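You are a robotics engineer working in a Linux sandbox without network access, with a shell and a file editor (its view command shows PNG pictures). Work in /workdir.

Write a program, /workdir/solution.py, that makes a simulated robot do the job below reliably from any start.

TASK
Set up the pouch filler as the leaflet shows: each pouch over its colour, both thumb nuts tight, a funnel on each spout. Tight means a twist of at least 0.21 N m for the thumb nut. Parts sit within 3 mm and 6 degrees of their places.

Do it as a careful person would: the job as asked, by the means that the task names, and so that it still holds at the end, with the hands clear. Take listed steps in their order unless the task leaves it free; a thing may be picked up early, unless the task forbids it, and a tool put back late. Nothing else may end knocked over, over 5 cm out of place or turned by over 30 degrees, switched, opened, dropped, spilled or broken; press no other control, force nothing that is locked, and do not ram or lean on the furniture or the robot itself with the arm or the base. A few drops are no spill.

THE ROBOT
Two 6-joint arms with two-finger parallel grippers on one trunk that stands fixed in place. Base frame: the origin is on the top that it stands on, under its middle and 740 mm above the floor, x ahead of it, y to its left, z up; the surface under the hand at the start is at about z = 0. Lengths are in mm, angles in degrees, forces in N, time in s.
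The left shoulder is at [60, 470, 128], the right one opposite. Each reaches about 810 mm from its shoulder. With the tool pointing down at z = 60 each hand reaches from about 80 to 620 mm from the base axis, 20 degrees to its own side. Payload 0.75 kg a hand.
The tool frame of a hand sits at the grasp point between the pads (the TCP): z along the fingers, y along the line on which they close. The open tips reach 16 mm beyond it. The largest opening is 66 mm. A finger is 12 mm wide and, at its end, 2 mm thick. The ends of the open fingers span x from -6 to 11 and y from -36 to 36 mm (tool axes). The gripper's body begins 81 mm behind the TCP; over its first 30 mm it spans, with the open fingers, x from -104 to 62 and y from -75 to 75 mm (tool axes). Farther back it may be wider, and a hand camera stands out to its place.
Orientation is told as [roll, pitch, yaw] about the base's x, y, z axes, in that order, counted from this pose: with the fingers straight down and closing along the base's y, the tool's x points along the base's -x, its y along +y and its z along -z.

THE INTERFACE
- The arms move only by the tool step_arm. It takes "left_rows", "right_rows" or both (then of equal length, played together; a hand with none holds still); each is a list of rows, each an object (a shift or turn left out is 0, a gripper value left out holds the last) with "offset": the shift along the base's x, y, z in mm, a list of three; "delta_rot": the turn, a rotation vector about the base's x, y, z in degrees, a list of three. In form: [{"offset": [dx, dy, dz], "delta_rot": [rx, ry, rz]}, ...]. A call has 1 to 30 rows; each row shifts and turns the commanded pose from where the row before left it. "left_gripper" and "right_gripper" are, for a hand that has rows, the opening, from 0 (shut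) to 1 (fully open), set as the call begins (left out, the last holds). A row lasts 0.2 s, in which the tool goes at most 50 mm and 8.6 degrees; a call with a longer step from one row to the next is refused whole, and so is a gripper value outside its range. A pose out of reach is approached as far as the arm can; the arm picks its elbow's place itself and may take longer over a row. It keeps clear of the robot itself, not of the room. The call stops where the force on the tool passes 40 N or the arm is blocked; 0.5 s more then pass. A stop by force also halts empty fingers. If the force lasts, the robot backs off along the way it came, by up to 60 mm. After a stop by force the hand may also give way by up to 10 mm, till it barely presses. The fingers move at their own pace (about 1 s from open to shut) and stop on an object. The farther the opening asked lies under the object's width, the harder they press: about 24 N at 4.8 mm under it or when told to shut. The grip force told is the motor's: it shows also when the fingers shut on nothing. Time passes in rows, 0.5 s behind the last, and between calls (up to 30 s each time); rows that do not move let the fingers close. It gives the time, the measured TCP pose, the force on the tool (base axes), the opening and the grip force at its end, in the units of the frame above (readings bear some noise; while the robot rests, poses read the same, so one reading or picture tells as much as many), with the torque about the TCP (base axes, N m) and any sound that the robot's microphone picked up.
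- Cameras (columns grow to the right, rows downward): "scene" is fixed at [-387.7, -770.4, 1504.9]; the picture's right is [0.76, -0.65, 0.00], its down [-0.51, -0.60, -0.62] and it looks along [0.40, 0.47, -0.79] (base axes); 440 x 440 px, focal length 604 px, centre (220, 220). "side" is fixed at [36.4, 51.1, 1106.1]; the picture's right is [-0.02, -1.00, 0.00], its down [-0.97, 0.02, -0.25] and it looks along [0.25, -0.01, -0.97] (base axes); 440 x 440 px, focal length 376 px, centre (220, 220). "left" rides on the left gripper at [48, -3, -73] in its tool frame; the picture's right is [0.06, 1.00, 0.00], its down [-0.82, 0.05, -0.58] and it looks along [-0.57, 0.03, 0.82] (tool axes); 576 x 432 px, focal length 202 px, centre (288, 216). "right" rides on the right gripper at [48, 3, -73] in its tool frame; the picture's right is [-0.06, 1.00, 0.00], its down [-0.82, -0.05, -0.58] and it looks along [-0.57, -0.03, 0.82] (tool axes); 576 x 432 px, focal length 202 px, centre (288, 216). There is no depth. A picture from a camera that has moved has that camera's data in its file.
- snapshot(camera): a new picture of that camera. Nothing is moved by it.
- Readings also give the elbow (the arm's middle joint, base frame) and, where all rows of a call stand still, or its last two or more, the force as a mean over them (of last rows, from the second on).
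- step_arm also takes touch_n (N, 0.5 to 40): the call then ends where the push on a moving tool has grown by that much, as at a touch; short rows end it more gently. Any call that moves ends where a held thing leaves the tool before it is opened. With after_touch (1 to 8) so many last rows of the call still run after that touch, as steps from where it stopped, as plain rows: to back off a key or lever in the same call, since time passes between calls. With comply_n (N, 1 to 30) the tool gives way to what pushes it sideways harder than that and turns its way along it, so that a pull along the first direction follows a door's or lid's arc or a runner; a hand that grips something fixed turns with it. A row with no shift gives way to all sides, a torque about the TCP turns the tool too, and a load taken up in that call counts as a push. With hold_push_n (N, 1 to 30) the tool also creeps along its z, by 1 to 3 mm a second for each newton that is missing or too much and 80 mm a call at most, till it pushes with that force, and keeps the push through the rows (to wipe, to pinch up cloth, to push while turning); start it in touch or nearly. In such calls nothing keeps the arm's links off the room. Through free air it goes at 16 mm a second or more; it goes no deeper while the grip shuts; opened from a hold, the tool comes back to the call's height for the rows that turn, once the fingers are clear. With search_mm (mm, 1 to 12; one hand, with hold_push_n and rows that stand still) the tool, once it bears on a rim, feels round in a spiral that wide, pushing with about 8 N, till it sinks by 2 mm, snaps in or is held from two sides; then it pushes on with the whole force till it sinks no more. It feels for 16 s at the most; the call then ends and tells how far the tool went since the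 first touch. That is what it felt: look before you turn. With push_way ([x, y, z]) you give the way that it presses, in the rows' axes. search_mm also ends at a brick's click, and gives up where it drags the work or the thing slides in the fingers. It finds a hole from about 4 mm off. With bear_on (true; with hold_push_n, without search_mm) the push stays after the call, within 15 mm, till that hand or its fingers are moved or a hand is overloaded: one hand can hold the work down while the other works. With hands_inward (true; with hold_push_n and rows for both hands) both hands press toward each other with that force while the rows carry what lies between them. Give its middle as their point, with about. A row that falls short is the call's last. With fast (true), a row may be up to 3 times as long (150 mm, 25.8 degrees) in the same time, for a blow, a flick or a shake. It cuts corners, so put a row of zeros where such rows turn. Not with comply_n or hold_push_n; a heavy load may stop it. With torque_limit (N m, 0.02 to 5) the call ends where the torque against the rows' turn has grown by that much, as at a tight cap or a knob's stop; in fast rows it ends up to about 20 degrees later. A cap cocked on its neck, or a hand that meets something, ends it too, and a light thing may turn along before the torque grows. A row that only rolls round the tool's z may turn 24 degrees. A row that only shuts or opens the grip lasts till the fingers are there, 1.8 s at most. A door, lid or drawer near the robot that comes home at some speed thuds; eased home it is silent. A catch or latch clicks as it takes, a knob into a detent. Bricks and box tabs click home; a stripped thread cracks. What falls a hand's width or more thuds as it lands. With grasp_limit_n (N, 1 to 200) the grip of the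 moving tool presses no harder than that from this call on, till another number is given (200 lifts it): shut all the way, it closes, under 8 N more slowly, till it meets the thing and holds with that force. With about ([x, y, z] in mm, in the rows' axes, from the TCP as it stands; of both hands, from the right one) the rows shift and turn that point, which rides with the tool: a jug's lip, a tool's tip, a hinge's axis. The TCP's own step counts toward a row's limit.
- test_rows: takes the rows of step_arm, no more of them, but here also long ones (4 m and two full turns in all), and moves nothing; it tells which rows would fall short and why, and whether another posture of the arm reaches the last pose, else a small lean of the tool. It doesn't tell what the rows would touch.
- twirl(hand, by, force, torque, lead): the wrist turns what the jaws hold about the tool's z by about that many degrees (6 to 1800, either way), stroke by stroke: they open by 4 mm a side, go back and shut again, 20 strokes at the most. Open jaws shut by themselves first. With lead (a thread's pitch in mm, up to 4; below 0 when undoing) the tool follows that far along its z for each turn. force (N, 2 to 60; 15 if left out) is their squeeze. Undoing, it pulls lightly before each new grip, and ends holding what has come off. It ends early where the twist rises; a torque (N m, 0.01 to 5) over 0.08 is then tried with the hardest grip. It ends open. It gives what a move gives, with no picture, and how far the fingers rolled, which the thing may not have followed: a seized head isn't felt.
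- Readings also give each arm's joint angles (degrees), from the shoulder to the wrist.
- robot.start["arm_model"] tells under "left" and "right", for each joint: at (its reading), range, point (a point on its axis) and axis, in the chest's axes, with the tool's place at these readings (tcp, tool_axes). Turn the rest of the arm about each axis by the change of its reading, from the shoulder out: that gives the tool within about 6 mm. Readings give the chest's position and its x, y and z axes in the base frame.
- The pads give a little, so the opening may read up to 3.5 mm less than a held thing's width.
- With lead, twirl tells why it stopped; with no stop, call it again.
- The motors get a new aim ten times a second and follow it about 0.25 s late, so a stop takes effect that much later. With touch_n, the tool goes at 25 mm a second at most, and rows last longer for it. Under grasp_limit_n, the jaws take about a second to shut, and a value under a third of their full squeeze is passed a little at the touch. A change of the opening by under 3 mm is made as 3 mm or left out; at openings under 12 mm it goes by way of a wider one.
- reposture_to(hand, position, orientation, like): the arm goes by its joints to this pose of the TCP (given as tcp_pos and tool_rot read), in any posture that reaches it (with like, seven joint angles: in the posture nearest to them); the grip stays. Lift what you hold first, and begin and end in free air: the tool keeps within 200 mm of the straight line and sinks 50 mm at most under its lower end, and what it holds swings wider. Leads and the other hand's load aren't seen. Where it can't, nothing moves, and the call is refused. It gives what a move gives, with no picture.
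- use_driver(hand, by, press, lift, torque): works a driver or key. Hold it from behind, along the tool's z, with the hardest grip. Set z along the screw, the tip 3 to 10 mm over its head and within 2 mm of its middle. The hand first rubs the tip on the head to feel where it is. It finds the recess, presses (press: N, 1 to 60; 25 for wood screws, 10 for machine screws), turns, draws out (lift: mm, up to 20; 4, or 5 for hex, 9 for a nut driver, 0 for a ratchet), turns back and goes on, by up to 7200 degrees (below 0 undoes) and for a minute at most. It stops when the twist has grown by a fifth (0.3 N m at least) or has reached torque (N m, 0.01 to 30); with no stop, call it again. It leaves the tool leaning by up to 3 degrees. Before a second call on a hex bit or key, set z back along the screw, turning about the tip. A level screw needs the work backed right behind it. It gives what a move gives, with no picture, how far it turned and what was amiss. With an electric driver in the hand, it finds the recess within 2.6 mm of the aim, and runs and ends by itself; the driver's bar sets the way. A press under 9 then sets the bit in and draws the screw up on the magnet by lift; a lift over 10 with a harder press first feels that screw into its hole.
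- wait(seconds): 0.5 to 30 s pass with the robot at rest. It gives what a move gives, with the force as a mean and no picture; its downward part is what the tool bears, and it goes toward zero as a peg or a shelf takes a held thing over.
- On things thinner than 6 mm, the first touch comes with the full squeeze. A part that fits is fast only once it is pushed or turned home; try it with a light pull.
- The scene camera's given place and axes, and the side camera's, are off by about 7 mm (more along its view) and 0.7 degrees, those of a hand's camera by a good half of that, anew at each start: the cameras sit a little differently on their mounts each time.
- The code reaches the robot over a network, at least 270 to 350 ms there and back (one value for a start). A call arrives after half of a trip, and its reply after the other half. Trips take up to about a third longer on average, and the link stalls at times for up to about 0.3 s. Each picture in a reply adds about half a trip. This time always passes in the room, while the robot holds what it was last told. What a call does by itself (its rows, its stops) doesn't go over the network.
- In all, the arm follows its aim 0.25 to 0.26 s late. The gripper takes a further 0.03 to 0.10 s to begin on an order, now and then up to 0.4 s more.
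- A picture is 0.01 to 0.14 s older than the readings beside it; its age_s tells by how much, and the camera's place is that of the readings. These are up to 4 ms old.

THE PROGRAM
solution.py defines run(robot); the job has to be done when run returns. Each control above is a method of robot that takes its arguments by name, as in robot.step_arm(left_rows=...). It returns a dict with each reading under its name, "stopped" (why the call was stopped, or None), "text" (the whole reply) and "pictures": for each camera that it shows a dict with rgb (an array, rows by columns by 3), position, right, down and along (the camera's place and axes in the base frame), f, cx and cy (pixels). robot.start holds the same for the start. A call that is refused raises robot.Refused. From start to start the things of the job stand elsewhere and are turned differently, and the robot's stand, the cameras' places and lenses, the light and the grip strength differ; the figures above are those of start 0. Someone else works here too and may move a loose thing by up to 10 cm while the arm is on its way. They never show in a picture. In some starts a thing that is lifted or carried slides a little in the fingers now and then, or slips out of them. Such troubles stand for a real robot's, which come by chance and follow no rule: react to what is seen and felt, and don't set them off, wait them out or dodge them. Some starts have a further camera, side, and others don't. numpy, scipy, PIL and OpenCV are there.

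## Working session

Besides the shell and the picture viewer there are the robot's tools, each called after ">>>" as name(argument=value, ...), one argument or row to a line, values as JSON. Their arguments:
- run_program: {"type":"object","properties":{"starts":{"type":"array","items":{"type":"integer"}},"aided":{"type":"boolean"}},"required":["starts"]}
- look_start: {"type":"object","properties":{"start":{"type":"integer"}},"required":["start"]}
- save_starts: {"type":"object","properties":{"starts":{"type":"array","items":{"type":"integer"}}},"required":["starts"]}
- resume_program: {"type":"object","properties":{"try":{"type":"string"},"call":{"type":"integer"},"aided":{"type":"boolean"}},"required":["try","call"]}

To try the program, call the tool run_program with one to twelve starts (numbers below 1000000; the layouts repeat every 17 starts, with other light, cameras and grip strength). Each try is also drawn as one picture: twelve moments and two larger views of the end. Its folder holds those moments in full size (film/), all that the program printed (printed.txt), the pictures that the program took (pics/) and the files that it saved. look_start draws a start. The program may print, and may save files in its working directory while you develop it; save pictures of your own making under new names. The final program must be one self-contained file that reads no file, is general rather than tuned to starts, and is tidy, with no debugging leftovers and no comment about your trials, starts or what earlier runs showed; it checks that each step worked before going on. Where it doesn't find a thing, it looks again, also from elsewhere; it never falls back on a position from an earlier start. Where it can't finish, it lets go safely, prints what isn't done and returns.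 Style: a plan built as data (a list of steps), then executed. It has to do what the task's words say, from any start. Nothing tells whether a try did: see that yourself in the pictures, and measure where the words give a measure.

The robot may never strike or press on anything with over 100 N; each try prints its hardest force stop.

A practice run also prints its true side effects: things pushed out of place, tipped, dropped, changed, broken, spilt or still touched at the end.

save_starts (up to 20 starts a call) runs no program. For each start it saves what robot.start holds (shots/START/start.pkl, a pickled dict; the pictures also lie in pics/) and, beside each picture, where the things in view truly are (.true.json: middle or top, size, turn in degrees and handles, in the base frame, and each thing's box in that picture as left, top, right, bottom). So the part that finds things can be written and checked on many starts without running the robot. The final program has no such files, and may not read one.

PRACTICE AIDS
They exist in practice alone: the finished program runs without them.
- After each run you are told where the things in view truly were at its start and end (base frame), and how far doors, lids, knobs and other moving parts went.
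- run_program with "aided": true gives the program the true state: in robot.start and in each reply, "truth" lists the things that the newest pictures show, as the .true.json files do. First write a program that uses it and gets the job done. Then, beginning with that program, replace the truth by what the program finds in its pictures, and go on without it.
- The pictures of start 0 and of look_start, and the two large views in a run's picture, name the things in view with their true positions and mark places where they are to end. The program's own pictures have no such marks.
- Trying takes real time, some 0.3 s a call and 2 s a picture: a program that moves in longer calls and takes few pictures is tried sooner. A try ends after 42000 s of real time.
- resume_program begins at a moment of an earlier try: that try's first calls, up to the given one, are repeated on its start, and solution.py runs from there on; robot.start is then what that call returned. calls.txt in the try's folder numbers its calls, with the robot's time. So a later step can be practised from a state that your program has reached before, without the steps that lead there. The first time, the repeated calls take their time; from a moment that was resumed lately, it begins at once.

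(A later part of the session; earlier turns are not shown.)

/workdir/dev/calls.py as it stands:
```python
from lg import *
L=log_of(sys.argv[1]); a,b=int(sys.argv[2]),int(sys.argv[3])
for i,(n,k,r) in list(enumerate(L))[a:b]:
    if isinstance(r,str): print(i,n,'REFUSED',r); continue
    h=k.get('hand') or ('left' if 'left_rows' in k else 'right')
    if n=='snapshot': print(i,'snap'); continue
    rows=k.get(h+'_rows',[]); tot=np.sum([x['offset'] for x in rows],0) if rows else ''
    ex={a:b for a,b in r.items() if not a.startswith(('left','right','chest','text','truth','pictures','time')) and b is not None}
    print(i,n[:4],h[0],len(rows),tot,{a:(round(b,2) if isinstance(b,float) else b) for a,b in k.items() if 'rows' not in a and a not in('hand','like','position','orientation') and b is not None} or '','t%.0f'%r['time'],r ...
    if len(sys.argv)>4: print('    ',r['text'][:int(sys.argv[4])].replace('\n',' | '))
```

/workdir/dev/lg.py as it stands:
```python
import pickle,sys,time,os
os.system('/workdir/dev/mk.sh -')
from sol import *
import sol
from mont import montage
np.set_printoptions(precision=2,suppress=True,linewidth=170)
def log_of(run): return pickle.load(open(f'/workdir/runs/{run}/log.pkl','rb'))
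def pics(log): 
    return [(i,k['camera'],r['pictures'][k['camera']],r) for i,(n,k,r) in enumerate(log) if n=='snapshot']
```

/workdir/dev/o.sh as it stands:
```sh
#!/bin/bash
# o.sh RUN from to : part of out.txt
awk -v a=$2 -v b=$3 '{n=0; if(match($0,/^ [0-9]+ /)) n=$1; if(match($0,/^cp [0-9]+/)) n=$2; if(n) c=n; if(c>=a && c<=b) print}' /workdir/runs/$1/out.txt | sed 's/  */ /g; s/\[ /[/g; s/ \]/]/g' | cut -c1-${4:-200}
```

```bash
cd /workdir/dev; python calls.py 018_start0 462 482 400; echo =====; python calls.py 018_start3 262 282 400
```

```text
462 step r 5 [  0.26  -2.35 -18.35]  t796 [373.3, -32.3, 158.4] [3.2, 4.2, 1.0] w 38.0 0.0 
     time: 795.8 | left_tcp_pos: [327.2, 400.8, 305.1] | left_tool_rot: [-0.4, -1.1, 0.3] | left_force: [-0.6, 0.6, 0.3] | left_wrist_torque: [0.01, 0.0, 0.02] | left_gripper_width: 65.9 | left_finger_force: 0.1 | left_joint angles: [14.5, -14.8, 0.0, 91.0, 0.1, 102.7, 14.7] | left_elbow: [41.1, 474.9, 433.0] | right_tcp_pos: [373.3, -32.3, 158.4] | right_tool_rot: [0.6, -10.7, 81.8] | right_force: [3.2, 4.2, 1.0] | right_wri
463 snap
464 step r 5 [ -4.48   2.44 -10.44]  t798 [371.3, -32.5, 148.7] [2.9, 3.7, -0.2] w 38.0 0.0 
     time: 798.2 | left_tcp_pos: [327.2, 400.8, 305.1] | left_tool_rot: [-0.4, -1.1, 0.3] | left_force: [-0.1, 0.1, -0.4] | left_wrist_torque: [-0.01, 0.0, 0.02] | left_gripper_width: 65.9 | left_finger_force: 0.1 | left_joint angles: [14.5, -14.8, 0.0, 91.0, 0.1, 102.7, 14.7] | left_elbow: [41.1, 474.9, 433.0] | right_tcp_pos: [371.3, -32.5, 148.7] | right_tool_rot: [0.8, -11.1, 82.0] | right_force: [2.9, 3.7, -0.2] | right_
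465 step r 5 [ 6.01  0.85 -9.41]  t800 [373.1, -30.3, 150.6] [-3.5, -3.2, -0.4] w 38.0 0.0 
     time: 800.0 | left_tcp_pos: [327.2, 400.8, 305.1] | left_tool_rot: [-0.4, -1.1, 0.3] | left_force: [0.4, 0.1, 0.9] | left_wrist_torque: [0.01, -0.05, -0.01] | left_gripper_width: 65.9 | left_finger_force: 0.0 | left_joint angles: [14.5, -14.8, 0.0, 91.0, 0.1, 102.7, 14.7] | left_elbow: [41.1, 474.9, 433.0] | right_tcp_pos: [373.1, -30.3, 150.6] | right_tool_rot: [0.4, -11.5, 81.8] | right_force: [-3.5, -3.2, -0.4] | righ
466 snap
467 step r 2 [-5.07 -1.92 -2.35]  t802 [371.5, -32.7, 137.9] [2.7, 3.7, 0.5] w 38.0 0.0 
     time: 801.9 | left_tcp_pos: [327.2, 400.8, 305.1] | left_tool_rot: [-0.4, -1.1, 0.3] | left_force: [0.6, 0.6, -0.4] | left_wrist_torque: [-0.03, -0.03, 0.01] | left_gripper_width: 65.9 | left_finger_force: 0.0 | left_joint angles: [14.5, -14.8, 0.0, 91.0, 0.1, 102.7, 14.7] | left_elbow: [41.1, 474.9, 433.0] | right_tcp_pos: [371.5, -32.7, 137.9] | right_tool_rot: [0.7, -10.8, 81.3] | right_force: [2.7, 3.7, 0.5] | right_
468 step r 5 [  3.43   0.86 -15.58]  t804 [372.1, -31.2, 134.8] [0.1, 0.2, 0.5] w 38.0 0.0 
     time: 803.7 | left_tcp_pos: [327.2, 400.8, 305.1] | left_tool_rot: [-0.4, -1.1, 0.3] | left_force: [0.7, -0.5, -0.6] | left_wrist_torque: [-0.05, -0.04, 0.01] | left_gripper_width: 65.9 | left_finger_force: 0.1 | left_joint angles: [14.5, -14.8, 0.0, 91.0, 0.1, 102.7, 14.7] | left_elbow: [41.1, 474.9, 433.0] | right_tcp_pos: [372.1, -31.2, 134.8] | right_tool_rot: [0.8, -11.4, 81.0] | right_force: [0.1, 0.2, 0.5] | right
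469 step r 2 [1.57 0.09 0.69]  t805 [373.1, -32.4, 134.2] [-2.0, -3.0, -1.4] w 38.0 0.1 
     time: 804.9 | left_tcp_pos: [327.2, 400.8, 305.1] | left_tool_rot: [-0.4, -1.1, 0.3] | left_force: [-0.4, 1.6, -0.1] | left_wrist_torque: [-0.02, -0.01, 0.04] | left_gripper_width: 65.9 | left_finger_force: 0.1 | left_joint angles: [14.5, -14.8, 0.0, 91.0, 0.1, 102.7, 14.7] | left_elbow: [41.1, 474.9, 433.0] | right_tcp_pos: [373.1, -32.4, 134.2] | right_tool_rot: [0.8, -11.4, 81.1] | right_force: [-2.0, -3.0, -1.4] | ri
470 step r 2 [-2.46  2.9  -0.77]  t806 [373.0, -32.1, 133.6] [-1.9, -2.2, -0.8] w 38.0 0.1 
     time: 806.1 | left_tcp_pos: [327.2, 400.8, 305.1] | left_tool_rot: [-0.4, -1.1, 0.3] | left_force: [-1.2, 0.4, 0.1] | left_wrist_torque: [0.02, -0.02, -0.02] | left_gripper_width: 65.9 | left_finger_force: 0.0 | left_joint angles: [14.5, -14.8, 0.0, 91.0, 0.1, 102.7, 14.7] | left_elbow: [41.1, 474.9, 433.0] | right_tcp_pos: [373.0, -32.1, 133.6] | right_tool_rot: [0.8, -11.3, 81.0] | right_force: [-1.9, -2.2, -0.8] | rig
471 step r 3 [0. 0. 0.] {'grasp_limit_n': 10, 'right_gripper': 0.0} t809 [373.2, -30.9, 133.0] [-0.5, -0.1, 0.8] w 13.0 6.8 
     time: 808.7 | left_tcp_pos: [327.2, 400.8, 305.1] | left_tool_rot: [-0.4, -1.1, 0.3] | left_force: [0.3, -0.7, 0.5] | left_mean force: [0.07, 0.1, -0.1] | left_wrist_torque: [0.0, 0.02, -0.01] | left_gripper_width: 65.9 | left_finger_force: 0.0 | left_joint angles: [14.5, -14.8, 0.0, 91.0, 0.1, 102.7, 14.7] | left_elbow: [41.1, 474.9, 433.0] | right_tcp_pos: [373.2, -30.9, 133.0] | right_tool_rot: [0.7, -11.0, 81.0] | ri
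472 step r 3 [0. 0. 0.] {'right_gripper': 0.0} t811 [373.1, -30.8, 133.0] [-1.2, -2.1, 0.9] w 11.3 8.1 
     time: 810.7 | left_tcp_pos: [327.1, 400.8, 305.1] | left_tool_rot: [-0.4, -1.1, 0.3] | left_force: [-0.8, -0.1, 0.7] | left_mean force: [-0.07, 0.02, 0.24] | left_wrist_torque: [-0.01, -0.03, -0.02] | left_gripper_width: 65.9 | left_finger_force: 0.0 | left_joint angles: [14.5, -14.8, 0.0, 91.0, 0.1, 102.7, 14.7] | left_elbow: [41.1, 474.9, 433.0] | right_tcp_pos: [373.1, -30.8, 133.0] | right_tool_rot: [0.6, -11.0, 81
473 step r 6 [-0.64 -0.76 26.33]  t813 [372.5, -30.2, 146.6] [-0.7, -0.4, -1.8] w 10.9 8.7 
     time: 813.2 | left_tcp_pos: [327.1, 400.8, 305.1] | left_tool_rot: [-0.4, -1.1, 0.3] | left_force: [-0.1, -0.9, 0.3] | left_wrist_torque: [-0.01, 0.0, 0.03] | left_gripper_width: 65.9 | left_finger_force: 0.0 | left_joint angles: [14.5, -14.8, 0.0, 91.0, 0.1, 102.7, 14.7] | left_elbow: [41.1, 474.9, 433.0] | right_tcp_pos: [372.5, -30.2, 146.6] | right_tool_rot: [0.9, -11.0, 81.0] | right_force: [-0.7, -0.4, -1.8] | righ
474 step r 7 [ 0.37 -0.73 30.06]  t815 [372.5, -31.6, 189.0] [-2.6, -2.9, -1.6] w 10.9 9.2 
     time: 815.4 | left_tcp_pos: [327.1, 400.8, 305.1] | left_tool_rot: [-0.4, -1.1, 0.3] | left_force: [-0.6, 0.4, 0.0] | left_wrist_torque: [-0.02, 0.0, 0.01] | left_gripper_width: 65.9 | left_finger_force: 0.0 | left_joint angles: [14.5, -14.8, 0.0, 91.0, 0.1, 102.7, 14.7] | left_elbow: [41.1, 474.9, 433.0] | right_tcp_pos: [372.5, -31.6, 189.0] | right_tool_rot: [0.6, -11.1, 81.1] | right_force: [-2.6, -2.9, -1.6] | right
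475 snap
476 step r 5 [-2.69 -3.12 27.32]  t818 [371.7, -33.9, 208.4] [-1.4, -1.8, -0.8] w 0.0 0.1 {'stopped': 'stopped in row 5 (right hand): the held thing left the tool; the commanded pose is now the measured one', 'stopped in row 5 (right hand)': 'the held thing left the tool; the commanded pose is now the measured one'}
     time: 818.0 | left_tcp_pos: [327.1, 400.8, 305.1] | left_tool_rot: [-0.4, -1.1, 0.3] | left_force: [0.0, -0.7, -0.2] | left_wrist_torque: [-0.03, 0.0, 0.01] | left_gripper_width: 65.9 | left_finger_force: 0.1 | left_joint angles: [14.5, -14.8, 0.0, 91.0, 0.1, 102.7, 14.7] | left_elbow: [41.1, 474.9, 433.0] | right_tcp_pos: [371.7, -33.9, 208.4] | right_tool_rot: [0.4, -11.0, 80.2] | right_force: [-1.4, -1.8, -0.8] | righ
477 repo r 0   t819 [371.8, -33.7, 208.1] [1.5, 1.7, 1.0] w 0.0 0.1 
     time: 819.0 | left_tcp_pos: [327.1, 400.8, 305.1] | left_tool_rot: [-0.4, -1.1, 0.3] | left_force: [-0.2, 0.0, -0.1] | left_wrist_torque: [-0.02, -0.01, -0.02] | left_gripper_width: 65.9 | left_finger_force: 0.1 | left_joint angles: [14.5, -14.8, 0.0, 91.0, 0.1, 102.7, 14.7] | left_elbow: [41.1, 474.9, 433.0] | right_tcp_pos: [371.8, -33.7, 208.1] | right_tool_rot: [0.3, -11.1, 80.2] | right_force: [1.5, 1.7, 1.0] | righ
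478 step r 3 [0. 0. 0.] {'right_gripper': 0.0} t820 [371.8, -33.8, 207.9] [1.3, 2.3, 0.9] w 0.0 0.0 
     time: 820.4 | left_tcp_pos: [327.1, 400.8, 305.1] | left_tool_rot: [-0.4, -1.1, 0.3] | left_force: [-0.2, -0.5, 0.2] | left_mean force: [-0.25, -0.06, -0.06] | left_wrist_torque: [0.01, 0.01, 0.0] | left_gripper_width: 65.9 | left_finger_force: 0.0 | left_joint angles: [14.5, -14.8, 0.0, 91.0, 0.1, 102.7, 14.7] | left_elbow: [41.1, 474.9, 433.0] | right_tcp_pos: [371.8, -33.8, 207.9] | right_tool_rot: [0.4, -11.1, 80.2
479 step r 2 [ 0.11  0.11 -0.49]  t822 [372.0, -33.6, 206.6] [1.9, 2.5, 1.4] w 0.0 0.2 
     time: 821.6 | left_tcp_pos: [327.1, 400.8, 305.1] | left_tool_rot: [-0.4, -1.1, 0.3] | left_force: [0.2, -0.9, -0.1] | left_wrist_torque: [-0.03, -0.02, 0.0] | left_gripper_width: 65.9 | left_finger_force: 0.1 | left_joint angles: [14.5, -14.8, 0.0, 91.0, 0.1, 102.7, 14.7] | left_elbow: [41.1, 474.9, 433.0] | right_tcp_pos: [372.0, -33.6, 206.6] | right_tool_rot: [0.4, -11.0, 80.1] | right_force: [1.9, 2.5, 1.4] | right_
480 step r 3 [0. 0. 0.] {'right_gripper': 0.21} t823 [372.0, -33.6, 206.5] [1.2, -0.2, -0.4] w 14.1 0.0 
     time: 823.2 | left_tcp_pos: [327.1, 400.8, 305.1] | left_tool_rot: [-0.4, -1.1, 0.3] | left_force: [-0.6, 0.4, 0.0] | left_mean force: [-0.28, 0.0, -0.03] | left_wrist_torque: [-0.02, 0.0, 0.03] | left_gripper_width: 65.9 | left_finger_force: 0.0 | left_joint angles: [14.5, -14.8, 0.0, 91.0, 0.1, 102.7, 14.7] | left_elbow: [41.1, 474.9, 433.0] | right_tcp_pos: [372.0, -33.6, 206.5] | right_tool_rot: [0.4, -11.0, 80.1] | 
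481 step r 2 [0.44 0.55 3.42]  t824 [371.2, -34.7, 213.4] [-2.7, -3.3, -2.1] w 14.1 0.2 
     time: 824.5 | left_tcp_pos: [327.1, 400.8, 305.1] | left_tool_rot: [-0.4, -1.1, 0.3] | left_force: [0.5, 0.4, 0.0] | left_wrist_torque: [0.04, 0.03, 0.01] | left_gripper_width: 65.9 | left_finger_force: 0.0 | left_joint angles: [14.5, -14.8, 0.0, 91.0, 0.1, 102.7, 14.7] | left_elbow: [41.1, 474.9, 433.0] | right_tcp_pos: [371.2, -34.7, 213.4] | right_tool_rot: [0.4, -11.0, 80.2] | right_force: [-2.7, -3.3, -2.1] | right_
=====
262 step r 5 [ 2.14 -1.96 -9.62]  t490 [299.8, -315.5, 126.5] [-0.1, -0.3, 1.1] w 37.7 0.0 
     time: 490.5 | left_tcp_pos: [325.0, 401.3, 304.8] | left_tool_rot: [-0.2, -0.9, 0.3] | left_force: [0.8, 0.7, 0.2] | left_wrist_torque: [-0.03, -0.02, -0.01] | left_gripper_width: 32.4 | left_finger_force: 0.1 | left_joint angles: [14.5, -15.1, 0.0, 91.4, -0.1, 102.9, 14.8] | left_elbow: [39.9, 475.0, 433.0] | right_tcp_pos: [299.8, -315.5, 126.5] | right_tool_rot: [3.7, -7.9, 164.2] | right_force: [-0.1, -0.3, 1.1] | ri
263 step r 2 [-2.79  2.11 -6.9 ]  t492 [297.8, -314.3, 119.8] [-0.2, 0.2, 1.7] w 37.7 0.1 
     time: 491.9 | left_tcp_pos: [325.0, 401.3, 304.8] | left_tool_rot: [-0.2, -0.9, 0.3] | left_force: [0.6, -0.5, 0.0] | left_wrist_torque: [0.03, 0.02, -0.02] | left_gripper_width: 32.4 | left_finger_force: 0.1 | left_joint angles: [14.5, -15.1, 0.0, 91.4, -0.1, 102.9, 14.8] | left_elbow: [39.9, 475.0, 433.0] | right_tcp_pos: [297.8, -314.3, 119.8] | right_tool_rot: [3.7, -7.6, 164.7] | right_force: [-0.2, 0.2, 1.7] | righ
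264 step r 3 [0. 0. 0.] {'grasp_limit_n': 10, 'right_gripper': 0.0} t495 [297.2, -314.2, 118.6] [0.2, 0.4, 4.0] w 12.9 8.5 
     time: 495.4 | left_tcp_pos: [325.0, 401.3, 304.8] | left_tool_rot: [-0.2, -0.9, 0.3] | left_force: [-0.1, 0.1, 0.7] | left_mean force: [-0.11, 0.01, 0.05] | left_wrist_torque: [-0.01, 0.01, 0.02] | left_gripper_width: 32.4 | left_finger_force: 0.1 | left_joint angles: [14.5, -15.1, 0.0, 91.4, -0.1, 102.9, 14.8] | left_elbow: [39.9, 475.0, 433.0] | right_tcp_pos: [297.2, -314.2, 118.6] | right_tool_rot: [4.0, -7.6, 164.
265 step r 3 [0. 0. 0.] {'right_gripper': 0.0} t497 [297.2, -314.2, 118.6] [-1.4, 0.2, 2.0] w 11.7 7.9 
     time: 496.9 | left_tcp_pos: [325.0, 401.3, 304.8] | left_tool_rot: [-0.2, -0.9, 0.3] | left_force: [0.4, -0.7, 0.3] | left_mean force: [-0.14, -0.2, -0.02] | left_wrist_torque: [0.02, 0.01, -0.02] | left_gripper_width: 32.4 | left_finger_force: 0.1 | left_joint angles: [14.5, -15.1, 0.0, 91.4, -0.1, 102.9, 14.8] | left_elbow: [39.9, 475.0, 433.0] | right_tcp_pos: [297.2, -314.2, 118.6] | right_tool_rot: [3.9, -7.7, 164
266 step r 6 [ 0.71  0.2  22.94]  t499 [295.6, -315.9, 133.5] [1.5, 0.5, -2.5] w 11.5 7.6 
     time: 498.9 | left_tcp_pos: [324.9, 401.3, 304.8] | left_tool_rot: [-0.2, -0.9, 0.3] | left_force: [-0.2, 0.7, 0.2] | left_wrist_torque: [0.01, 0.02, -0.03] | left_gripper_width: 32.4 | left_finger_force: 0.1 | left_joint angles: [14.5, -15.1, 0.0, 91.4, -0.1, 102.9, 14.8] | left_elbow: [39.9, 475.0, 433.0] | right_tcp_pos: [295.6, -315.9, 133.5] | right_tool_rot: [4.4, -7.8, 164.6] | right_force: [1.5, 0.5, -2.5] | righ
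267 step r 8 [ 1.17  0.05 40.38]  t501 [297.2, -313.5, 173.7] [0.6, 0.1, -1.1] w 11.5 7.9 
     time: 501.4 | left_tcp_pos: [324.9, 401.3, 304.8] | left_tool_rot: [-0.2, -0.9, 0.3] | left_force: [1.0, 0.0, 0.2] | left_wrist_torque: [0.01, -0.01, -0.01] | left_gripper_width: 32.4 | left_finger_force: 0.0 | left_joint angles: [14.5, -15.1, 0.0, 91.4, -0.1, 102.9, 14.8] | left_elbow: [39.9, 475.0, 433.0] | right_tcp_pos: [297.2, -313.5, 173.7] | right_tool_rot: [3.7, -7.4, 163.9] | right_force: [0.6, 0.1, -1.1] | righ
268 snap
269 step r 9 [-49.57 107.26  52.49]  t505 [249.1, -206.4, 226.4] [0.4, -0.9, -0.8] w 11.5 7.5 
     time: 505.4 | left_tcp_pos: [324.9, 401.3, 304.8] | left_tool_rot: [-0.2, -0.9, 0.3] | left_force: [1.1, 0.1, 0.1] | left_wrist_torque: [-0.02, 0.02, 0.01] | left_gripper_width: 32.4 | left_finger_force: 0.0 | left_joint angles: [14.5, -15.1, 0.0, 91.4, -0.1, 102.9, 14.8] | left_elbow: [39.9, 475.0, 433.0] | right_tcp_pos: [249.1, -206.4, 226.4] | right_tool_rot: [-10.0, -13.1, 165.9] | right_force: [0.4, -0.9, -0.8] | r
270 step r 15 [ 68.44 136.64 -21.93]  t509 [317.6, -71.0, 207.0] [-3.1, -3.0, -1.7] w 11.5 8.4 
     time: 509.2 | left_tcp_pos: [324.9, 401.3, 304.8] | left_tool_rot: [-0.2, -0.9, 0.3] | left_force: [0.7, -0.3, 0.3] | left_wrist_torque: [-0.01, 0.03, -0.02] | left_gripper_width: 32.4 | left_finger_force: 0.0 | left_joint angles: [14.5, -15.1, 0.0, 91.4, -0.1, 102.9, 14.8] | left_elbow: [39.9, 475.0, 433.0] | right_tcp_pos: [317.6, -71.0, 207.0] | right_tool_rot: [5.0, -2.4, 82.7] | right_force: [-3.1, -3.0, -1.7] | rig
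271 step r 5 [36.6  30.15 -4.14]  t511 [354.3, -40.9, 202.7] [-2.3, -4.1, -1.9] w 11.5 8.2 
     time: 511.1 | left_tcp_pos: [324.9, 401.3, 304.8] | left_tool_rot: [-0.2, -0.9, 0.3] | left_force: [-0.3, -0.2, 0.4] | left_wrist_torque: [0.01, -0.03, 0.01] | left_gripper_width: 32.4 | left_finger_force: 0.2 | left_joint angles: [14.5, -15.1, 0.0, 91.4, -0.1, 102.9, 14.8] | left_elbow: [39.9, 475.0, 433.0] | right_tcp_pos: [354.3, -40.9, 202.7] | right_tool_rot: [-3.1, -6.7, 81.1] | right_force: [-2.3, -4.1, -1.9] | ri
272 step r 5 [ 0.82 -4.52  9.88]  t513 [355.7, -41.1, 201.6] [1.3, 1.6, -0.7] w 11.5 8.5 
     time: 513.0 | left_tcp_pos: [324.9, 401.3, 304.9] | left_tool_rot: [-0.2, -0.9, 0.3] | left_force: [-0.4, 0.8, -0.1] | left_wrist_torque: [-0.04, -0.03, -0.02] | left_gripper_width: 32.4 | left_finger_force: 0.1 | left_joint angles: [14.5, -15.1, 0.0, 91.4, -0.1, 102.9, 14.8] | left_elbow: [39.9, 475.0, 433.0] | right_tcp_pos: [355.7, -41.1, 201.6] | right_tool_rot: [-3.4, -6.8, 80.8] | right_force: [1.3, 1.6, -0.7] | ri
273 snap
274 step r 6 [ -0.56   0.39 -25.57]  t516 [355.1, -41.0, 175.9] [3.4, 3.8, 0.5] w 11.5 7.9 
     time: 515.7 | left_tcp_pos: [324.9, 401.3, 304.9] | left_tool_rot: [-0.2, -0.9, 0.3] | left_force: [0.2, 0.4, -0.4] | left_wrist_torque: [0.0, 0.0, 0.01] | left_gripper_width: 32.4 | left_finger_force: 0.1 | left_joint angles: [14.5, -15.1, 0.0, 91.4, -0.1, 102.9, 14.8] | left_elbow: [39.9, 475.0, 433.0] | right_tcp_pos: [355.1, -41.0, 175.9] | right_tool_rot: [-3.5, -7.4, 81.4] | right_force: [3.4, 3.8, 0.5] | right_wri
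275 snap
276 step r 2 [ 1.3  -1.16 -5.8 ]  t518 [355.4, -42.2, 169.3] [2.2, 4.9, 1.4] w 11.5 8.3 
     time: 517.7 | left_tcp_pos: [324.9, 401.3, 304.9] | left_tool_rot: [-0.2, -0.9, 0.3] | left_force: [-0.2, 0.6, 0.6] | left_wrist_torque: [0.01, -0.03, 0.03] | left_gripper_width: 32.4 | left_finger_force: 0.0 | left_joint angles: [14.5, -15.1, 0.0, 91.4, -0.1, 102.9, 14.8] | left_elbow: [39.9, 475.0, 433.0] | right_tcp_pos: [355.4, -42.2, 169.3] | right_tool_rot: [-3.6, -7.1, 81.4] | right_force: [2.2, 4.9, 1.4] | right_
277 step r 5 [-2.41  5.13 -8.67]  t520 [353.1, -41.4, 171.1] [-0.8, -1.2, -0.1] w 0.0 24.7 {'stopped': 'stopped in row 5 (right hand): the held thing left the tool; the commanded pose is now the measured one', 'stopped in row 5 (right hand)': 'the held thing left the tool; the commanded pose is now the measured one'}
     time: 520.1 | left_tcp_pos: [324.9, 401.3, 304.9] | left_tool_rot: [-0.2, -0.9, 0.3] | left_force: [1.1, 0.7, 0.4] | left_wrist_torque: [0.0, 0.01, -0.01] | left_gripper_width: 32.4 | left_finger_force: 0.1 | left_joint angles: [14.5, -15.1, 0.0, 91.4, -0.1, 102.9, 14.8] | left_elbow: [39.9, 475.0, 433.0] | right_tcp_pos: [353.1, -41.4, 171.1] | right_tool_rot: [-3.3, -6.9, 81.4] | right_force: [-0.8, -1.2, -0.1] | right
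278 repo r 0   t521 [353.0, -41.5, 171.2] [-0.4, -2.0, -0.2] w 0.0 24.9 
     time: 521.2 | left_tcp_pos: [324.9, 401.3, 304.9] | left_tool_rot: [-0.2, -0.9, 0.3] | left_force: [-0.5, 0.5, -0.6] | left_wrist_torque: [0.02, 0.03, 0.02] | left_gripper_width: 32.4 | left_finger_force: 0.1 | left_joint angles: [14.5, -15.1, 0.0, 91.4, -0.1, 102.9, 14.8] | left_elbow: [39.9, 475.0, 433.0] | right_tcp_pos: [353.0, -41.5, 171.2] | right_tool_rot: [-3.2, -6.9, 81.4] | right_force: [-0.4, -2.0, -0.2] | rig
279 step r 3 [0. 0. 0.] {'right_gripper': 0.0} t523 [353.0, -41.5, 171.3] [-0.7, -1.7, -0.1] w 0.0 25.0 
     time: 522.6 | left_tcp_pos: [324.9, 401.3, 304.9] | left_tool_rot: [-0.2, -0.9, 0.3] | left_force: [-0.2, -0.2, -0.1] | left_mean force: [0.29, 0.02, 0.29] | left_wrist_torque: [0.02, -0.01, 0.0] | left_gripper_width: 32.4 | left_finger_force: 0.0 | left_joint angles: [14.5, -15.1, 0.0, 91.4, -0.1, 102.9, 14.8] | left_elbow: [39.9, 475.0, 433.0] | right_tcp_pos: [353.0, -41.5, 171.3] | right_tool_rot: [-3.2, -6.9, 81.4
280 step r 2 [-0.1 -0.1  0.2]  t524 [353.0, -41.5, 171.3] [-0.7, -0.9, 0.1] w 0.0 24.6 
     time: 523.9 | left_tcp_pos: [324.9, 401.3, 304.9] | left_tool_rot: [-0.2, -0.9, 0.3] | left_force: [0.6, -0.7, -0.6] | left_wrist_torque: [0.01, 0.0, 0.03] | left_gripper_width: 32.4 | left_finger_force: 0.0 | left_joint angles: [14.5, -15.1, 0.0, 91.4, -0.1, 102.9, 14.8] | left_elbow: [39.9, 475.0, 433.0] | right_tcp_pos: [353.0, -41.5, 171.3] | right_tool_rot: [-3.2, -6.9, 81.4] | right_force: [-0.7, -0.9, 0.1] | right
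281 step r 3 [0. 0. 0.] {'right_gripper': 0.21} t526 [352.7, -41.9, 171.4] [-1.4, -3.1, -2.3] w 14.0 0.0 
     time: 525.5 | left_tcp_pos: [324.9, 401.3, 304.9] | left_tool_rot: [-0.2, -0.9, 0.3] | left_force: [0.0, 0.5, 0.5] | left_mean force: [-0.1, 0.04, -0.06] | left_wrist_torque: [0.01, 0.01, 0.01] | left_gripper_width: 32.4 | left_finger_force: 0.1 | left_joint angles: [14.5, -15.1, 0.0, 91.4, -0.1, 102.9, 14.8] | left_elbow: [39.9, 475.0, 433.0] | right_tcp_pos: [352.7, -41.9, 171.4] | right_tool_rot: [-3.1, -6.7, 81.4] | 
```

```bash
cd /workdir/runs; for r in 018_start*; do echo $r; ls -l --time-style=full-iso $r | awk '{print $7}' | sort | sed -n '2p;$p'; tail -2 $r/calls.txt | cut -c1-150; done; ls; grep -l "left the tool" */printed.txt */out.txt 2>/dev/null; grep -c "left the tool" */calls.txt | grep -v ':0'
```

```text
018_start0
00:00:00.000000000
14:55:59.816635338
582 1011.1 s snapshot
583 1015.5 s step_arm
018_start1
00:00:00.000000000
15:23:19.496695267
1284 2281.9 s snapshot
1285 2285.6 s step_arm
018_start3
00:00:00.000000000
14:57:53.612639497
565 1078.1 s snapshot
566 1082.5 s step_arm
002_start0
003_start0
004_start12
004_start4
004_start7
005_start4
006_start4
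007_start11
007_start15
007_start5
008_start0
008_start13
008_start2
009_start0
010_start0
011_start0
012_start0
013_start0
014_start0
015_start0
016_start0
017_start0
018_start0
018_start1
018_start3
018_start0/printed.txt
018_start3/printed.txt
018_start0/out.txt
018_start3/out.txt
```

```bash
cd /workdir/dev; ./o.sh 018_start1 0 2000 150 | grep -v "approach\| seat \|gripped\| pick " | cut -c1-170
```

```text
scene bri[212 -2] sta[363 -1] rac[301 317] hol[442 252] kal[266 -306] kal[477 -377] car[475 -179] car[372 -350] nut[472 -64] nut[487 73] fun[613 246] 
greenness [-2.52 -2.33 6.45 8.93]
cp 54 RELAY nut left 2.3 [486. 73.] [121. 76.] lean 20
Trouble in seating the rack at +0 mm along the stand: the nut is no longer where it was seen
 survey nut [487. 73. 8.] 0.00/165
scene bri[211 -2] sta[363 -1] rac[301 317] hol[441 252] kal[266 -306] kal[477 -377] car[475 -179] car[372 -351] nut[472 -64] fun[613 246] fun[486 293]
cp 113 RELAY nut left 2.9 [482. 17.] [121. 76.] lean 20
 refit 0.94>0.94 kept
 132 put_down nut s0.94/16 e[-0.5 0.1 2.3] y0.0 t0.4/1 slip [0. 0. 0. 0. 0. 0.]
 143 put_down nut s0.77/29 e[-1.2 -1. -0.2] y0.0 t0.0/0 slip [0.3 -0.2 -1.7 0. -0. -0.]
cp 144 RELAY nut right 3.8 [470. -62.] [215. -241.] lean 30
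 refit 0.81>0.93 kept
 refit 0.75>0.93 [1. -0. 0.5 0.4 -1.1 2.2]
 167 put_down nut s0.94/15 e[0.7 -2.3 -1.] y0.0 t0.6/0 slip [1.6 -0.2 -0.9 -0.1 0.3 -0.]
 178 put_down nut s0.81/30 e[0.1 -1.5 -0.1] y0.0 t0.0/0 slip [1.4 -0.5 -0.4 -0. 0. 0.]
cp 179 STEP rack left 1.1 [302. 317.] [364. -1.] lean 10
 refit 0.94>0.94 kept
 refit 0.62>0.65 kept
 over [-0.7 0.2 11.2] z6 [3.1 -1.7 11.4] press [2.5 -1.3 4.7] search [0.8 -0.5 -0.3]
 217 sits stand s0.00/0 e[0. 0. -1.2] y0.4 t0.0/0 rack s0.97/35 e[0. -1. 0.1] y0.5 t0.1/0 slip [-0.3 0.4 -0.2 0. 0. -0.]
 result [0. -0.1 0.4 -0. 0. 0.1]
cp 218 STEP kale right 0.9 [476. -372.] [361. 79.] lean 40
 over [-0.4 -0.2 41.3] z3 [1.1 1.1 4.6] press [2.8 3.3 -0.1]
 264 sits stand s0.77/16 e[0. 0. -1.2] y0.4 t0.0/0 kale s0.95/62 e[-1.6 0.5 -0.9] y-0.8 t0.0/0 slip [-0.6 0.5 -0.3 -0.2 -0.2 -0.2]
 result [1.9 1. 0.4 -0. 0. 0.9]
cp 265 STEP kale left 0.0 [365. 89.] [363. 88.] lean 0
 refit 0.55>0.74 [-2.9 0.3 1.9 0.8 -2.6 1.2]
 over [-0.5 0.1 40.5] z3 [0.8 -0.6 5.5] press [1.2 -1.4 1.2]
 311 sits stand s0.83/68 e[0. 0. -1.2] y0.4 t0.0/0 kale s0.84/30 e[-1.8 0.1 -1.5] y-0.3 t0.0/0 slip [-1. -0.9 -0.5 0.2 -0. -0.]
 result [0.7 0.6 -0.2 0. 0. 0.3]
cp 312 STEP kale right 0.5 [266. -306.] [363. 27.] lean 20
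 over [-0.5 0.4 41.1] z3 [-0.6 -0.2 -0.3] press [0.1 1.3 -0.3]
 355 sits stand s0.93/31 e[0. 0. -1.2] y0.4 t0.0/0 kale s0.94/32 e[-0.8 0.9 -1.] y-1.2 t0.0/0 slip [-0.2 0.8 -0.1 -0.1 -0.1 0.1]
 result [1.3 1.4 0.4 -0. 0. -0.5]
cp 356 STEP kale left 0.1 [364. 27.] [363. 26.] lean 10
 refit 0.52>0.67 kept
 refit 0.56>0.71 kept
 refit 0.49>0.64 [-0.3 0.6 -0.2 0.7 -3.5 0.6]
 over [1. -0.6 40.1] z3 [-0.2 -0.1 4.7] press [0.3 -0.2 0.2]
 399 sits rack s0.85/46 e[-0. -1. -0.3] y0.4 t0.0/0 kale s0.81/36 e[-0.2 -0.1 -1.5] y-1.7 t0.0/0 slip [0.6 0.9 0.1 -0. -0. -0.1]
 result [-2. 0.4 -0.2 -0. 0. -2.]
cp 400 STEP carrot right 0.1 [373. -351.] [363. -28.] lean 10
 refit 0.50>0.72 [0.7 -0.4 -1.4 1.2 -2.2 1.7]
 over [-0.4 0.8 42.] z3 [-0. 0.1 3.1] press [4.5 -1.5 -2.7]
 445 sits rack s0.89/43 e[-0. -1. -0.3] y0.4 t0.0/0 carrot s0.78/36 e[-0.9 1. -1.3] y-0.7 t0.0/0 slip [-0.1 0.5 -0.2 -0.1 0.1 -0.1]
 result [1.9 0.5 0.1 0. 0. 1.]
cp 446 STEP carrot right 0.1 [365. -28.] [363. -28.] lean 10
 refit 0.49>0.68 [-0.2 0.1 -2.3 2.8 -3.5 1.]
 over [0.9 0.4 41.9] z3 [-0.4 -0.6 2.5] press [2.3 0. -1.8]
 488 sits rack s0.91/41 e[-0. -1. -0.3] y0.4 t0.0/0 carrot s0.79/36 e[-0.7 0.5 -1.3] y-0.9 t0.0/0 slip [0.1 0.7 -0.4 -0.1 0.1 -0.]
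 result [2.1 2. 0.1 0. 0. 0.7]
cp 489 STEP carrot right 0.1 [365. -26.] [363. -28.] lean 10
 refit 0.52>0.66 kept
 refit 0.51>0.63 kept
 refit 0.47>0.59 kept
 over [0.6 0.9 41.4] z3 [0. -0.6 1.3] press [1.6 0.9 0.1]
 535 sits rack s0.88/36 e[-1. -1. -0.3] y0.4 t0.0/0 carrot s0.79/37 e[-1. 1. -1.] y-1.4 t0.0/0 slip [0.1 0.6 -0.1 -0.1 0. -0.]
 result [1.8 2.5 0.4 -0. 0. 0.3]
cp 536 STEP carrot right 0.1 [365. -26.] [363. -28.] lean 10
 over [0. -0.5 41.] z3 [0.2 0.4 2.3] press [0.8 0.1 0.]
 576 sits rack s0.96/35 e[-1. 0. -0.3] y0.4 t0.0/0 carrot s0.85/37 e[-1.3 0.6 -1.1] y-1.3 t0.0/0 slip [-0.7 0.5 -0.3 -0.1 -0.1 -0.1]
 result [1.5 0.1 0.3 0. 0. 0.4]
cp 577 STEP carrot right 0.0 [479. -180.] [364. -83.] lean 0
 refit 0.43>0.68 [0.5 0.4 2. -0.4 -3.8 2.5]
 over [-0.3 0. 41.6] z3 [1.6 -1.1 3.3] press [4. 1.5 0.3]
 619 sits stand s0.83/89 e[0. 0. -1.2] y0.4 t0.0/0 carrot s0.64/26 e[-1.9 0.3 -1.4] y-0.7 t0.0/0 slip [-1.3 0.5 0.1 -0.1 -0.2 -0.1]
 result [1.6 1.8 0.1 -0. -0. 1.9]
cp 620 STEP carrot right 0.0 [365. -81.] [364. -83.] lean 0
 refit 0.50>0.63 kept
 refit 0.44>0.69 [-0.9 0.4 1.9 -1.4 -3.8 3.5]
 over [-0.2 -1.5 39.6] z3 [0.2 -0.5 2.4] press [0.2 2.4 1.6]
 662 sits stand s0.96/65 e[0. 0. -1.2] y0.4 t0.0/0 carrot s0.58/29 e[0.1 0.8 -1.4] y-1.0 t0.0/0 slip [-1.3 0.5 -0.2 -0.1 -0.1 -0.1]
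 result [1.6 2.3 0. 0. 0. -1.3]
cp 663 STEP carrot right 0.0 [366. -81.] [364. -83.] lean 0
 refit 0.53>0.64 kept
 refit 0.49>0.61 kept
 refit 0.49>0.65 [-0. 0.3 1. 0.5 -2.9 0.3]
 over [0.2 1.4 39.8] z3 [-0. -0.5 2.9] press [-0.8 0.3 -0.9]
 707 sits stand s0.95/69 e[0. 0. -1.2] y0.4 t0.0/0 carrot s0.67/32 e[-0.2 0.9 -1.4] y-1.1 t0.0/0 slip [-1.4 0.5 0. -0.1 -0.2 -0.1]
 result [1.2 0.4 0. 0. -0. 1.5]
cp 708 STEP bridge right 1.1 [211. -1.] [363. 0.] lean 10
 refit 0.87>0.96 kept
 over [-0.1 -0.5 26.4] z3 [-0.3 0.5 4.1] press [-0.3 0.2 -0.]
 749 sits stand s0.55/53 e[0. 0. -1.2] y0.4 t0.0/0 bridge s0.97/98 e[-0.7 0.6 -0.4] y0.1 t0.1/0 slip [-0.8 0.1 0.1 -0.1 -0.2 -0.2]
 result [1.3 0.7 -0.3 0. -0.1 -0.2]
cp 750 STEP nut left 2.0 [118. 78.] [362. 149.] lean 0
 refit 0.88>0.88 kept
 over [0.7 0.1 9.3] z3 [-0.9 -1.2 4.6] press [-1.4 -1.3 1.7]
 790 sits stand s0.94/46 e[0. 0. -1.2] y0.4 t0.0/0 nut s0.95/18 e[-2.7 0. 1.5] y0.0 t1.3/0 slip [-3.6 -0.3 0.8 -0.1 -0.6 -0.1]
 result [-0.6 0. 1.9 -0.2 -1.3 -1.1]
cp 791 TIGHTEN left
 twists [0. 0.25 0.26 0.28 0.36] idle 0.04 0.3000000000000007
 strokes 8
 866 sits stand s0.96/45 e[0. 0. -1.2] y0.4 t0.0/0 nut s0.83/22 e[-2.4 -0. -0.2] y0.0 t0.9/0 slip [-2.8 -0.9 0. -0.2 -0.4 -0.2]
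 result [-0.4 0. 0.3 0.2 -0.9 -12.6]
cp 867 STEP nut right 2.0 [216. -241.] [364. -151.] lean 0
 refit 0.94>0.94 kept
 over [1.1 0.4 9.3] z3 [-0.3 0.6 5.5] press [-0.5 0.7 5.5]
 905 sits bridge s0.85/59 e[-1. -1. -0.1] y0.4 t0.0/0 nut s0.14/27 e[-7. -24. 4.3] y0.0 t0.1/45 slip [-1.5 0. 0.2 -0.1 -0.3 0.]
 result [0.1 0. 0.8 0. 0.1 -10.6]
Trouble in seating the nut at -150 mm along the stand: the nut is not in its seat
 survey kale [363. 85. 70.] 0.60/120
 survey carrot [365. -86. 71.] 0.57/116
 survey funnel [170. 261. 28.] 0.59/274
scene sta[363 -1] hol[441 252] nut[370 -128]T32 fun[614 246] fun[486 293] fun[448 449] fun[170 261] gauge [5.7 3.9]
cp 962 RELAY nut right 5.8 [374. -124.] [281. -247.] lean 30
 refit 0.71>0.94 [0.2 -0.1 -1.3 0.6 -1. 0.4]
 981 put_down nut s0.94/17 e[0.9 0.6 -0.3] y0.0 t0.3/1 slip [0.2 0.7 -0.2 -0. -0. -0.2]
 992 put_down nut s0.74/30 e[-0.3 -1.3 -0.2] y0.0 t0.0/0 slip [-1.3 0. -0.5 0.1 -0.4 -0.]
cp 993 STEP nut right 2.0 [282. -244.] [364. -151.] lean 0
 refit 0.59>0.94 [1.4 -0. -0.2 -0.1 -0.3 0.1]
 over [0.3 -0.3 9.6] z3 [0.2 1.2 5.4] press [0.3 1.2 5.4] search [-2.2 -2.2 0.9]
 1041 sits bridge s0.88/74 e[-1. -1. -0.1] y0.4 t0.0/0 nut s0.87/27 e[0.4 -1. 1.4] y0.0 t0.5/0 slip [-1.6 -0.6 0.1 -0. -0.3 0.2]
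 result [0.4 -0.9 1.9 0.4 0.1 0.1]
cp 1042 TIGHTEN right
 twists [0. 0.22 0.3 0.32] idle 0.03 0.0
 strokes 8
 1114 sits stand s0.97/70 e[0. 0. -1.2] y0.4 t0.0/0 nut s0.84/27 e[-0.2 -0.3 -0.5] y0.0 t0.1/0 slip [-1.5 -1.5 -0.4 0.2 -0.5 0.]
 result [-0.2 -0.2 0.1 0. -0. 3.8]
cp 1115 STEP funnel left 0.9 [447. 445.] [361. -82.] lean 40
 refit 0.43>0.47 kept
 over [-0.1 -0.2 15.8] z3 [1.3 1.1 3.4] press [1.4 -0.2 0.2]
 1151 sits nut s0.91/10 e[0. -0. -0.6] y0.0 t0.0/0 funnel s0.92/24 e[-0.6 0. -0.1] y0.0 t0.1/0 slip [-0.4 0.7 -0.7 -0.1 0.1 -0.]
 result [-0.2 0.5 0.4 -0.1 -0.1 -0.]
cp 1152 STEP funnel left 0.6 [172. 264.] [362. -27.] lean 30
 refit 0.92>0.94 kept
 over [-0. -0.2 16.9] z3 [0.8 0.9 3.4] press [1.4 -0. -0.4]
 1194 sits funnel s0.91/29 e[-0.4 -0.5 -0.5] y0.0 t0.0/0 funnel s0.93/27 e[-0.5 -0.8 -0.9] y0.0 t0.8/0 slip [-0.4 0. -1.7 -0.1 -0.1 0.]
 result [0. 0. -0.4 0.5 0.6 0.1]
cp 1195 STEP funnel left 0.2 [486. 292.] [363. 28.] lean 20
 refit 0.75>0.97 [-1.1 -0. -0.1 -1.1 1. -1.5]
 over [-0. -0.3 14.8] z3 [1.1 1.2 4.3] press [1.2 1.1 0.4]
 1235 sits stand s0.94/34 e[0. 0. -1.2] y0.4 t0.0/0 funnel s0.82/16 e[-1. -1.8 -1.3] y0.0 t0.7/0 slip [-0.6 -0.4 -0.5 0.3 -0.3 0.2]
 result [-0.1 -0. -0.8 0.5 0.4 -0.]
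cp 1236 STEP funnel left 0.9 [612. 251.] [362. 89.] lean 40
 refit 0.36>0.89 [-1.7 0.3 1.4 -0.1 -2.9 0.]
 refit 0.65>0.86 [2.3 -0.1 -1. 1.1 2.5 2.2]
 over [0.3 0.3 17.1] z3 [1.4 -0.7 5.9] press [2.3 -0.7 -0.7]
 1277 sits kale s0.94/17 e[-1.9 0.1 -1.5] y-1.3 t0.0/0 funnel s0.93/26 e[-2.2 -0.3 -0.6] y0.0 t0.2/0 slip [-1. -0.1 -0.6 0.3 -0.2 0.2]
 result [0.3 0.3 -0.2 0.2 -0. -0.1]
cp 1278 1281 advance slip [-2.5 -0.3 -0.2 0.1 -0.3 0.1]
 rac 0.81/13 kal 0.00/0 kal 0.00/1 car 0.59/2 car 0.71/8 bri 0.88/7 nut 0.00/0 nut 0.00/1 fun 0.00/0 fun 0.71/4 fun 0.85/15 fun 0.89/16 1284 advance s
 rac 0.81/13 kal 0.84/7 kal 0.54/3 car 0.00/0 car 0.00/0 bri 0.80/7 nut 0.00/0 nut 0.72/7 fun 0.87/17 fun 0.75/15 fun 0.67/5 fun 0.00/0cp 1284 VERDICT
```

```bash
cd /workdir/runs; for r in 018_start*; do echo $r; ls -l --time-style=full-iso $r | awk '{print $7,$9}' | sort | sed -n '2,4p;$p'; ls $r | wc -l; du -sh $r; cat $r/printed.txt | cut -c1-200; done; for r in 007* 008*; do ls -ld --time-style=full-iso $r/calls.txt; wc -l < $r/calls.txt; done; df -h /workdir | tail -1; ls -l --time-style=full-iso /workdir/solution.py
```

```text
018_start0
00:00:00.000000000 calls.txt
00:00:00.000000000 film.png
14:42:27.776071706 solution.py
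14:55:59.816635338 film
80
196M	018_start0
362: Trouble in seating the carrot at -86 mm along the stand: the fingers missed the carrot
477: Trouble in seating the carrot at -86 mm along the stand: stopped in row 5 (right hand): the held thing left the tool; the commanded pose is now the measured one
533: Trouble in seating the carrot at -86 mm along the stand: no loose carrot was found
583: Not done: seating the carrot at -86 mm along the stand
583: Not done: seating the bridge at +0 mm along the stand
583: Not done: seating the nut at +150 mm along the stand
583: Not done: tightening the nut at +150 mm along the stand
583: Not done: seating the nut at -150 mm along the stand
583: Not done: tightening the nut at -150 mm along the stand
583: Not done: seating the funnel at -86 mm along the stand
583: Not done: seating the funnel at -28 mm along the stand
583: Not done: seating the funnel at +28 mm along the stand
583: Not done: seating the funnel at +86 mm along the stand
583: Not done: checking the finished filler
583: VERDICT r0.0 b298.1y-46 p1.6y3 f357.2 p0.7y3 f361.9 p21.9y-19t37 f283.4 p1.6y2 f413.5 n235.1 n197.4 cpu 53
018_start1
00:00:00.000000000 calls.txt
00:00:00.000000000 film.png
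14:42:28.069876689 solution.py
15:23:19.496695267 film
205
294M	018_start1
58: Trouble in seating the rack at +0 mm along the stand: the nut is no longer where it was seen
906: Trouble in seating the nut at -150 mm along the stand: the nut is not in its seat
1285: VERDICT r1.0 b1.4 p1.1 f1.1 p2.1y2 f1.8 p1.1 f1.1 p2.1y3 f2.1 n1.0 n1.4 cpu 70
018_start3
00:00:00.000000000 calls.txt
00:00:00.000000000 film.png
14:42:27.079967438 solution.py
14:57:53.612639497 film
75
192M	018_start3
278: Trouble in seating the carrot at -28 mm along the stand: stopped in row 5 (right hand): the held thing left the tool; the commanded pose is now the measured one
378: Trouble in seating the carrot at -28 mm along the stand: the stand is no longer where it was seen
491: Trouble in seating the carrot at -28 mm along the stand: the stand is no longer where it was seen
510: Trouble in seating the carrot at -28 mm along the stand: the carrot did not stay where it was set down
566: Not done: seating the carrot at -28 mm along the stand
566: Not done: seating the carrot at -86 mm along the stand
566: Not done: seating the bridge at +0 mm along the stand
566: Not done: seating the nut at +150 mm along the stand
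566: Not done: tightening the nut at +150 mm along the stand
566: Not done: seating the nut at -150 mm along the stand
566: Not done: tightening the nut at -150 mm along the stand
566: Not done: seating the funnel at -86 mm along the stand
566: Not done: seating the funnel at -28 mm along the stand
566: Not done: seating the funnel at +28 mm along the stand
566: Not done: seating the funnel at +86 mm along the stand
566: Not done: checking the finished filler
566: VERDICT r0.0 b289.1y45 p0.5y2 f384.7 p1.5 f385.9 p7.8t12 f191.8 p115.3y-90 f178.3 n268.3 n260.7 cpu 55
-rw-r--r-- 1 agent agent 2283 1970-01-01 00:00:00.000000000 +0000 007_start11/calls.txt
122
-rw-r--r-- 1 agent agent 2476 1970-01-01 00:00:00.000000000 +0000 007_start15/calls.txt
132
-rw-r--r-- 1 agent agent 1928 1970-01-01 00:00:00.000000000 +0000 007_start5/calls.txt
104
-rw-r--r-- 1 agent agent 2569 1970-01-01 00:00:00.000000000 +0000 008_start0/calls.txt
130
-rw-r--r-- 1 agent agent 2568 1970-01-01 00:00:00.000000000 +0000 008_start13/calls.txt
130
-rw-r--r-- 1 agent agent 2567 1970-01-01 00:00:00.000000000 +0000 008_start2/calls.txt
130
/dev/vda        252G  3.1G   79G   4% /
-rw-r--r-- 1 agent agent 80547 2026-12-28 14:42:17.848300838 +0000 /workdir/solution.py
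```

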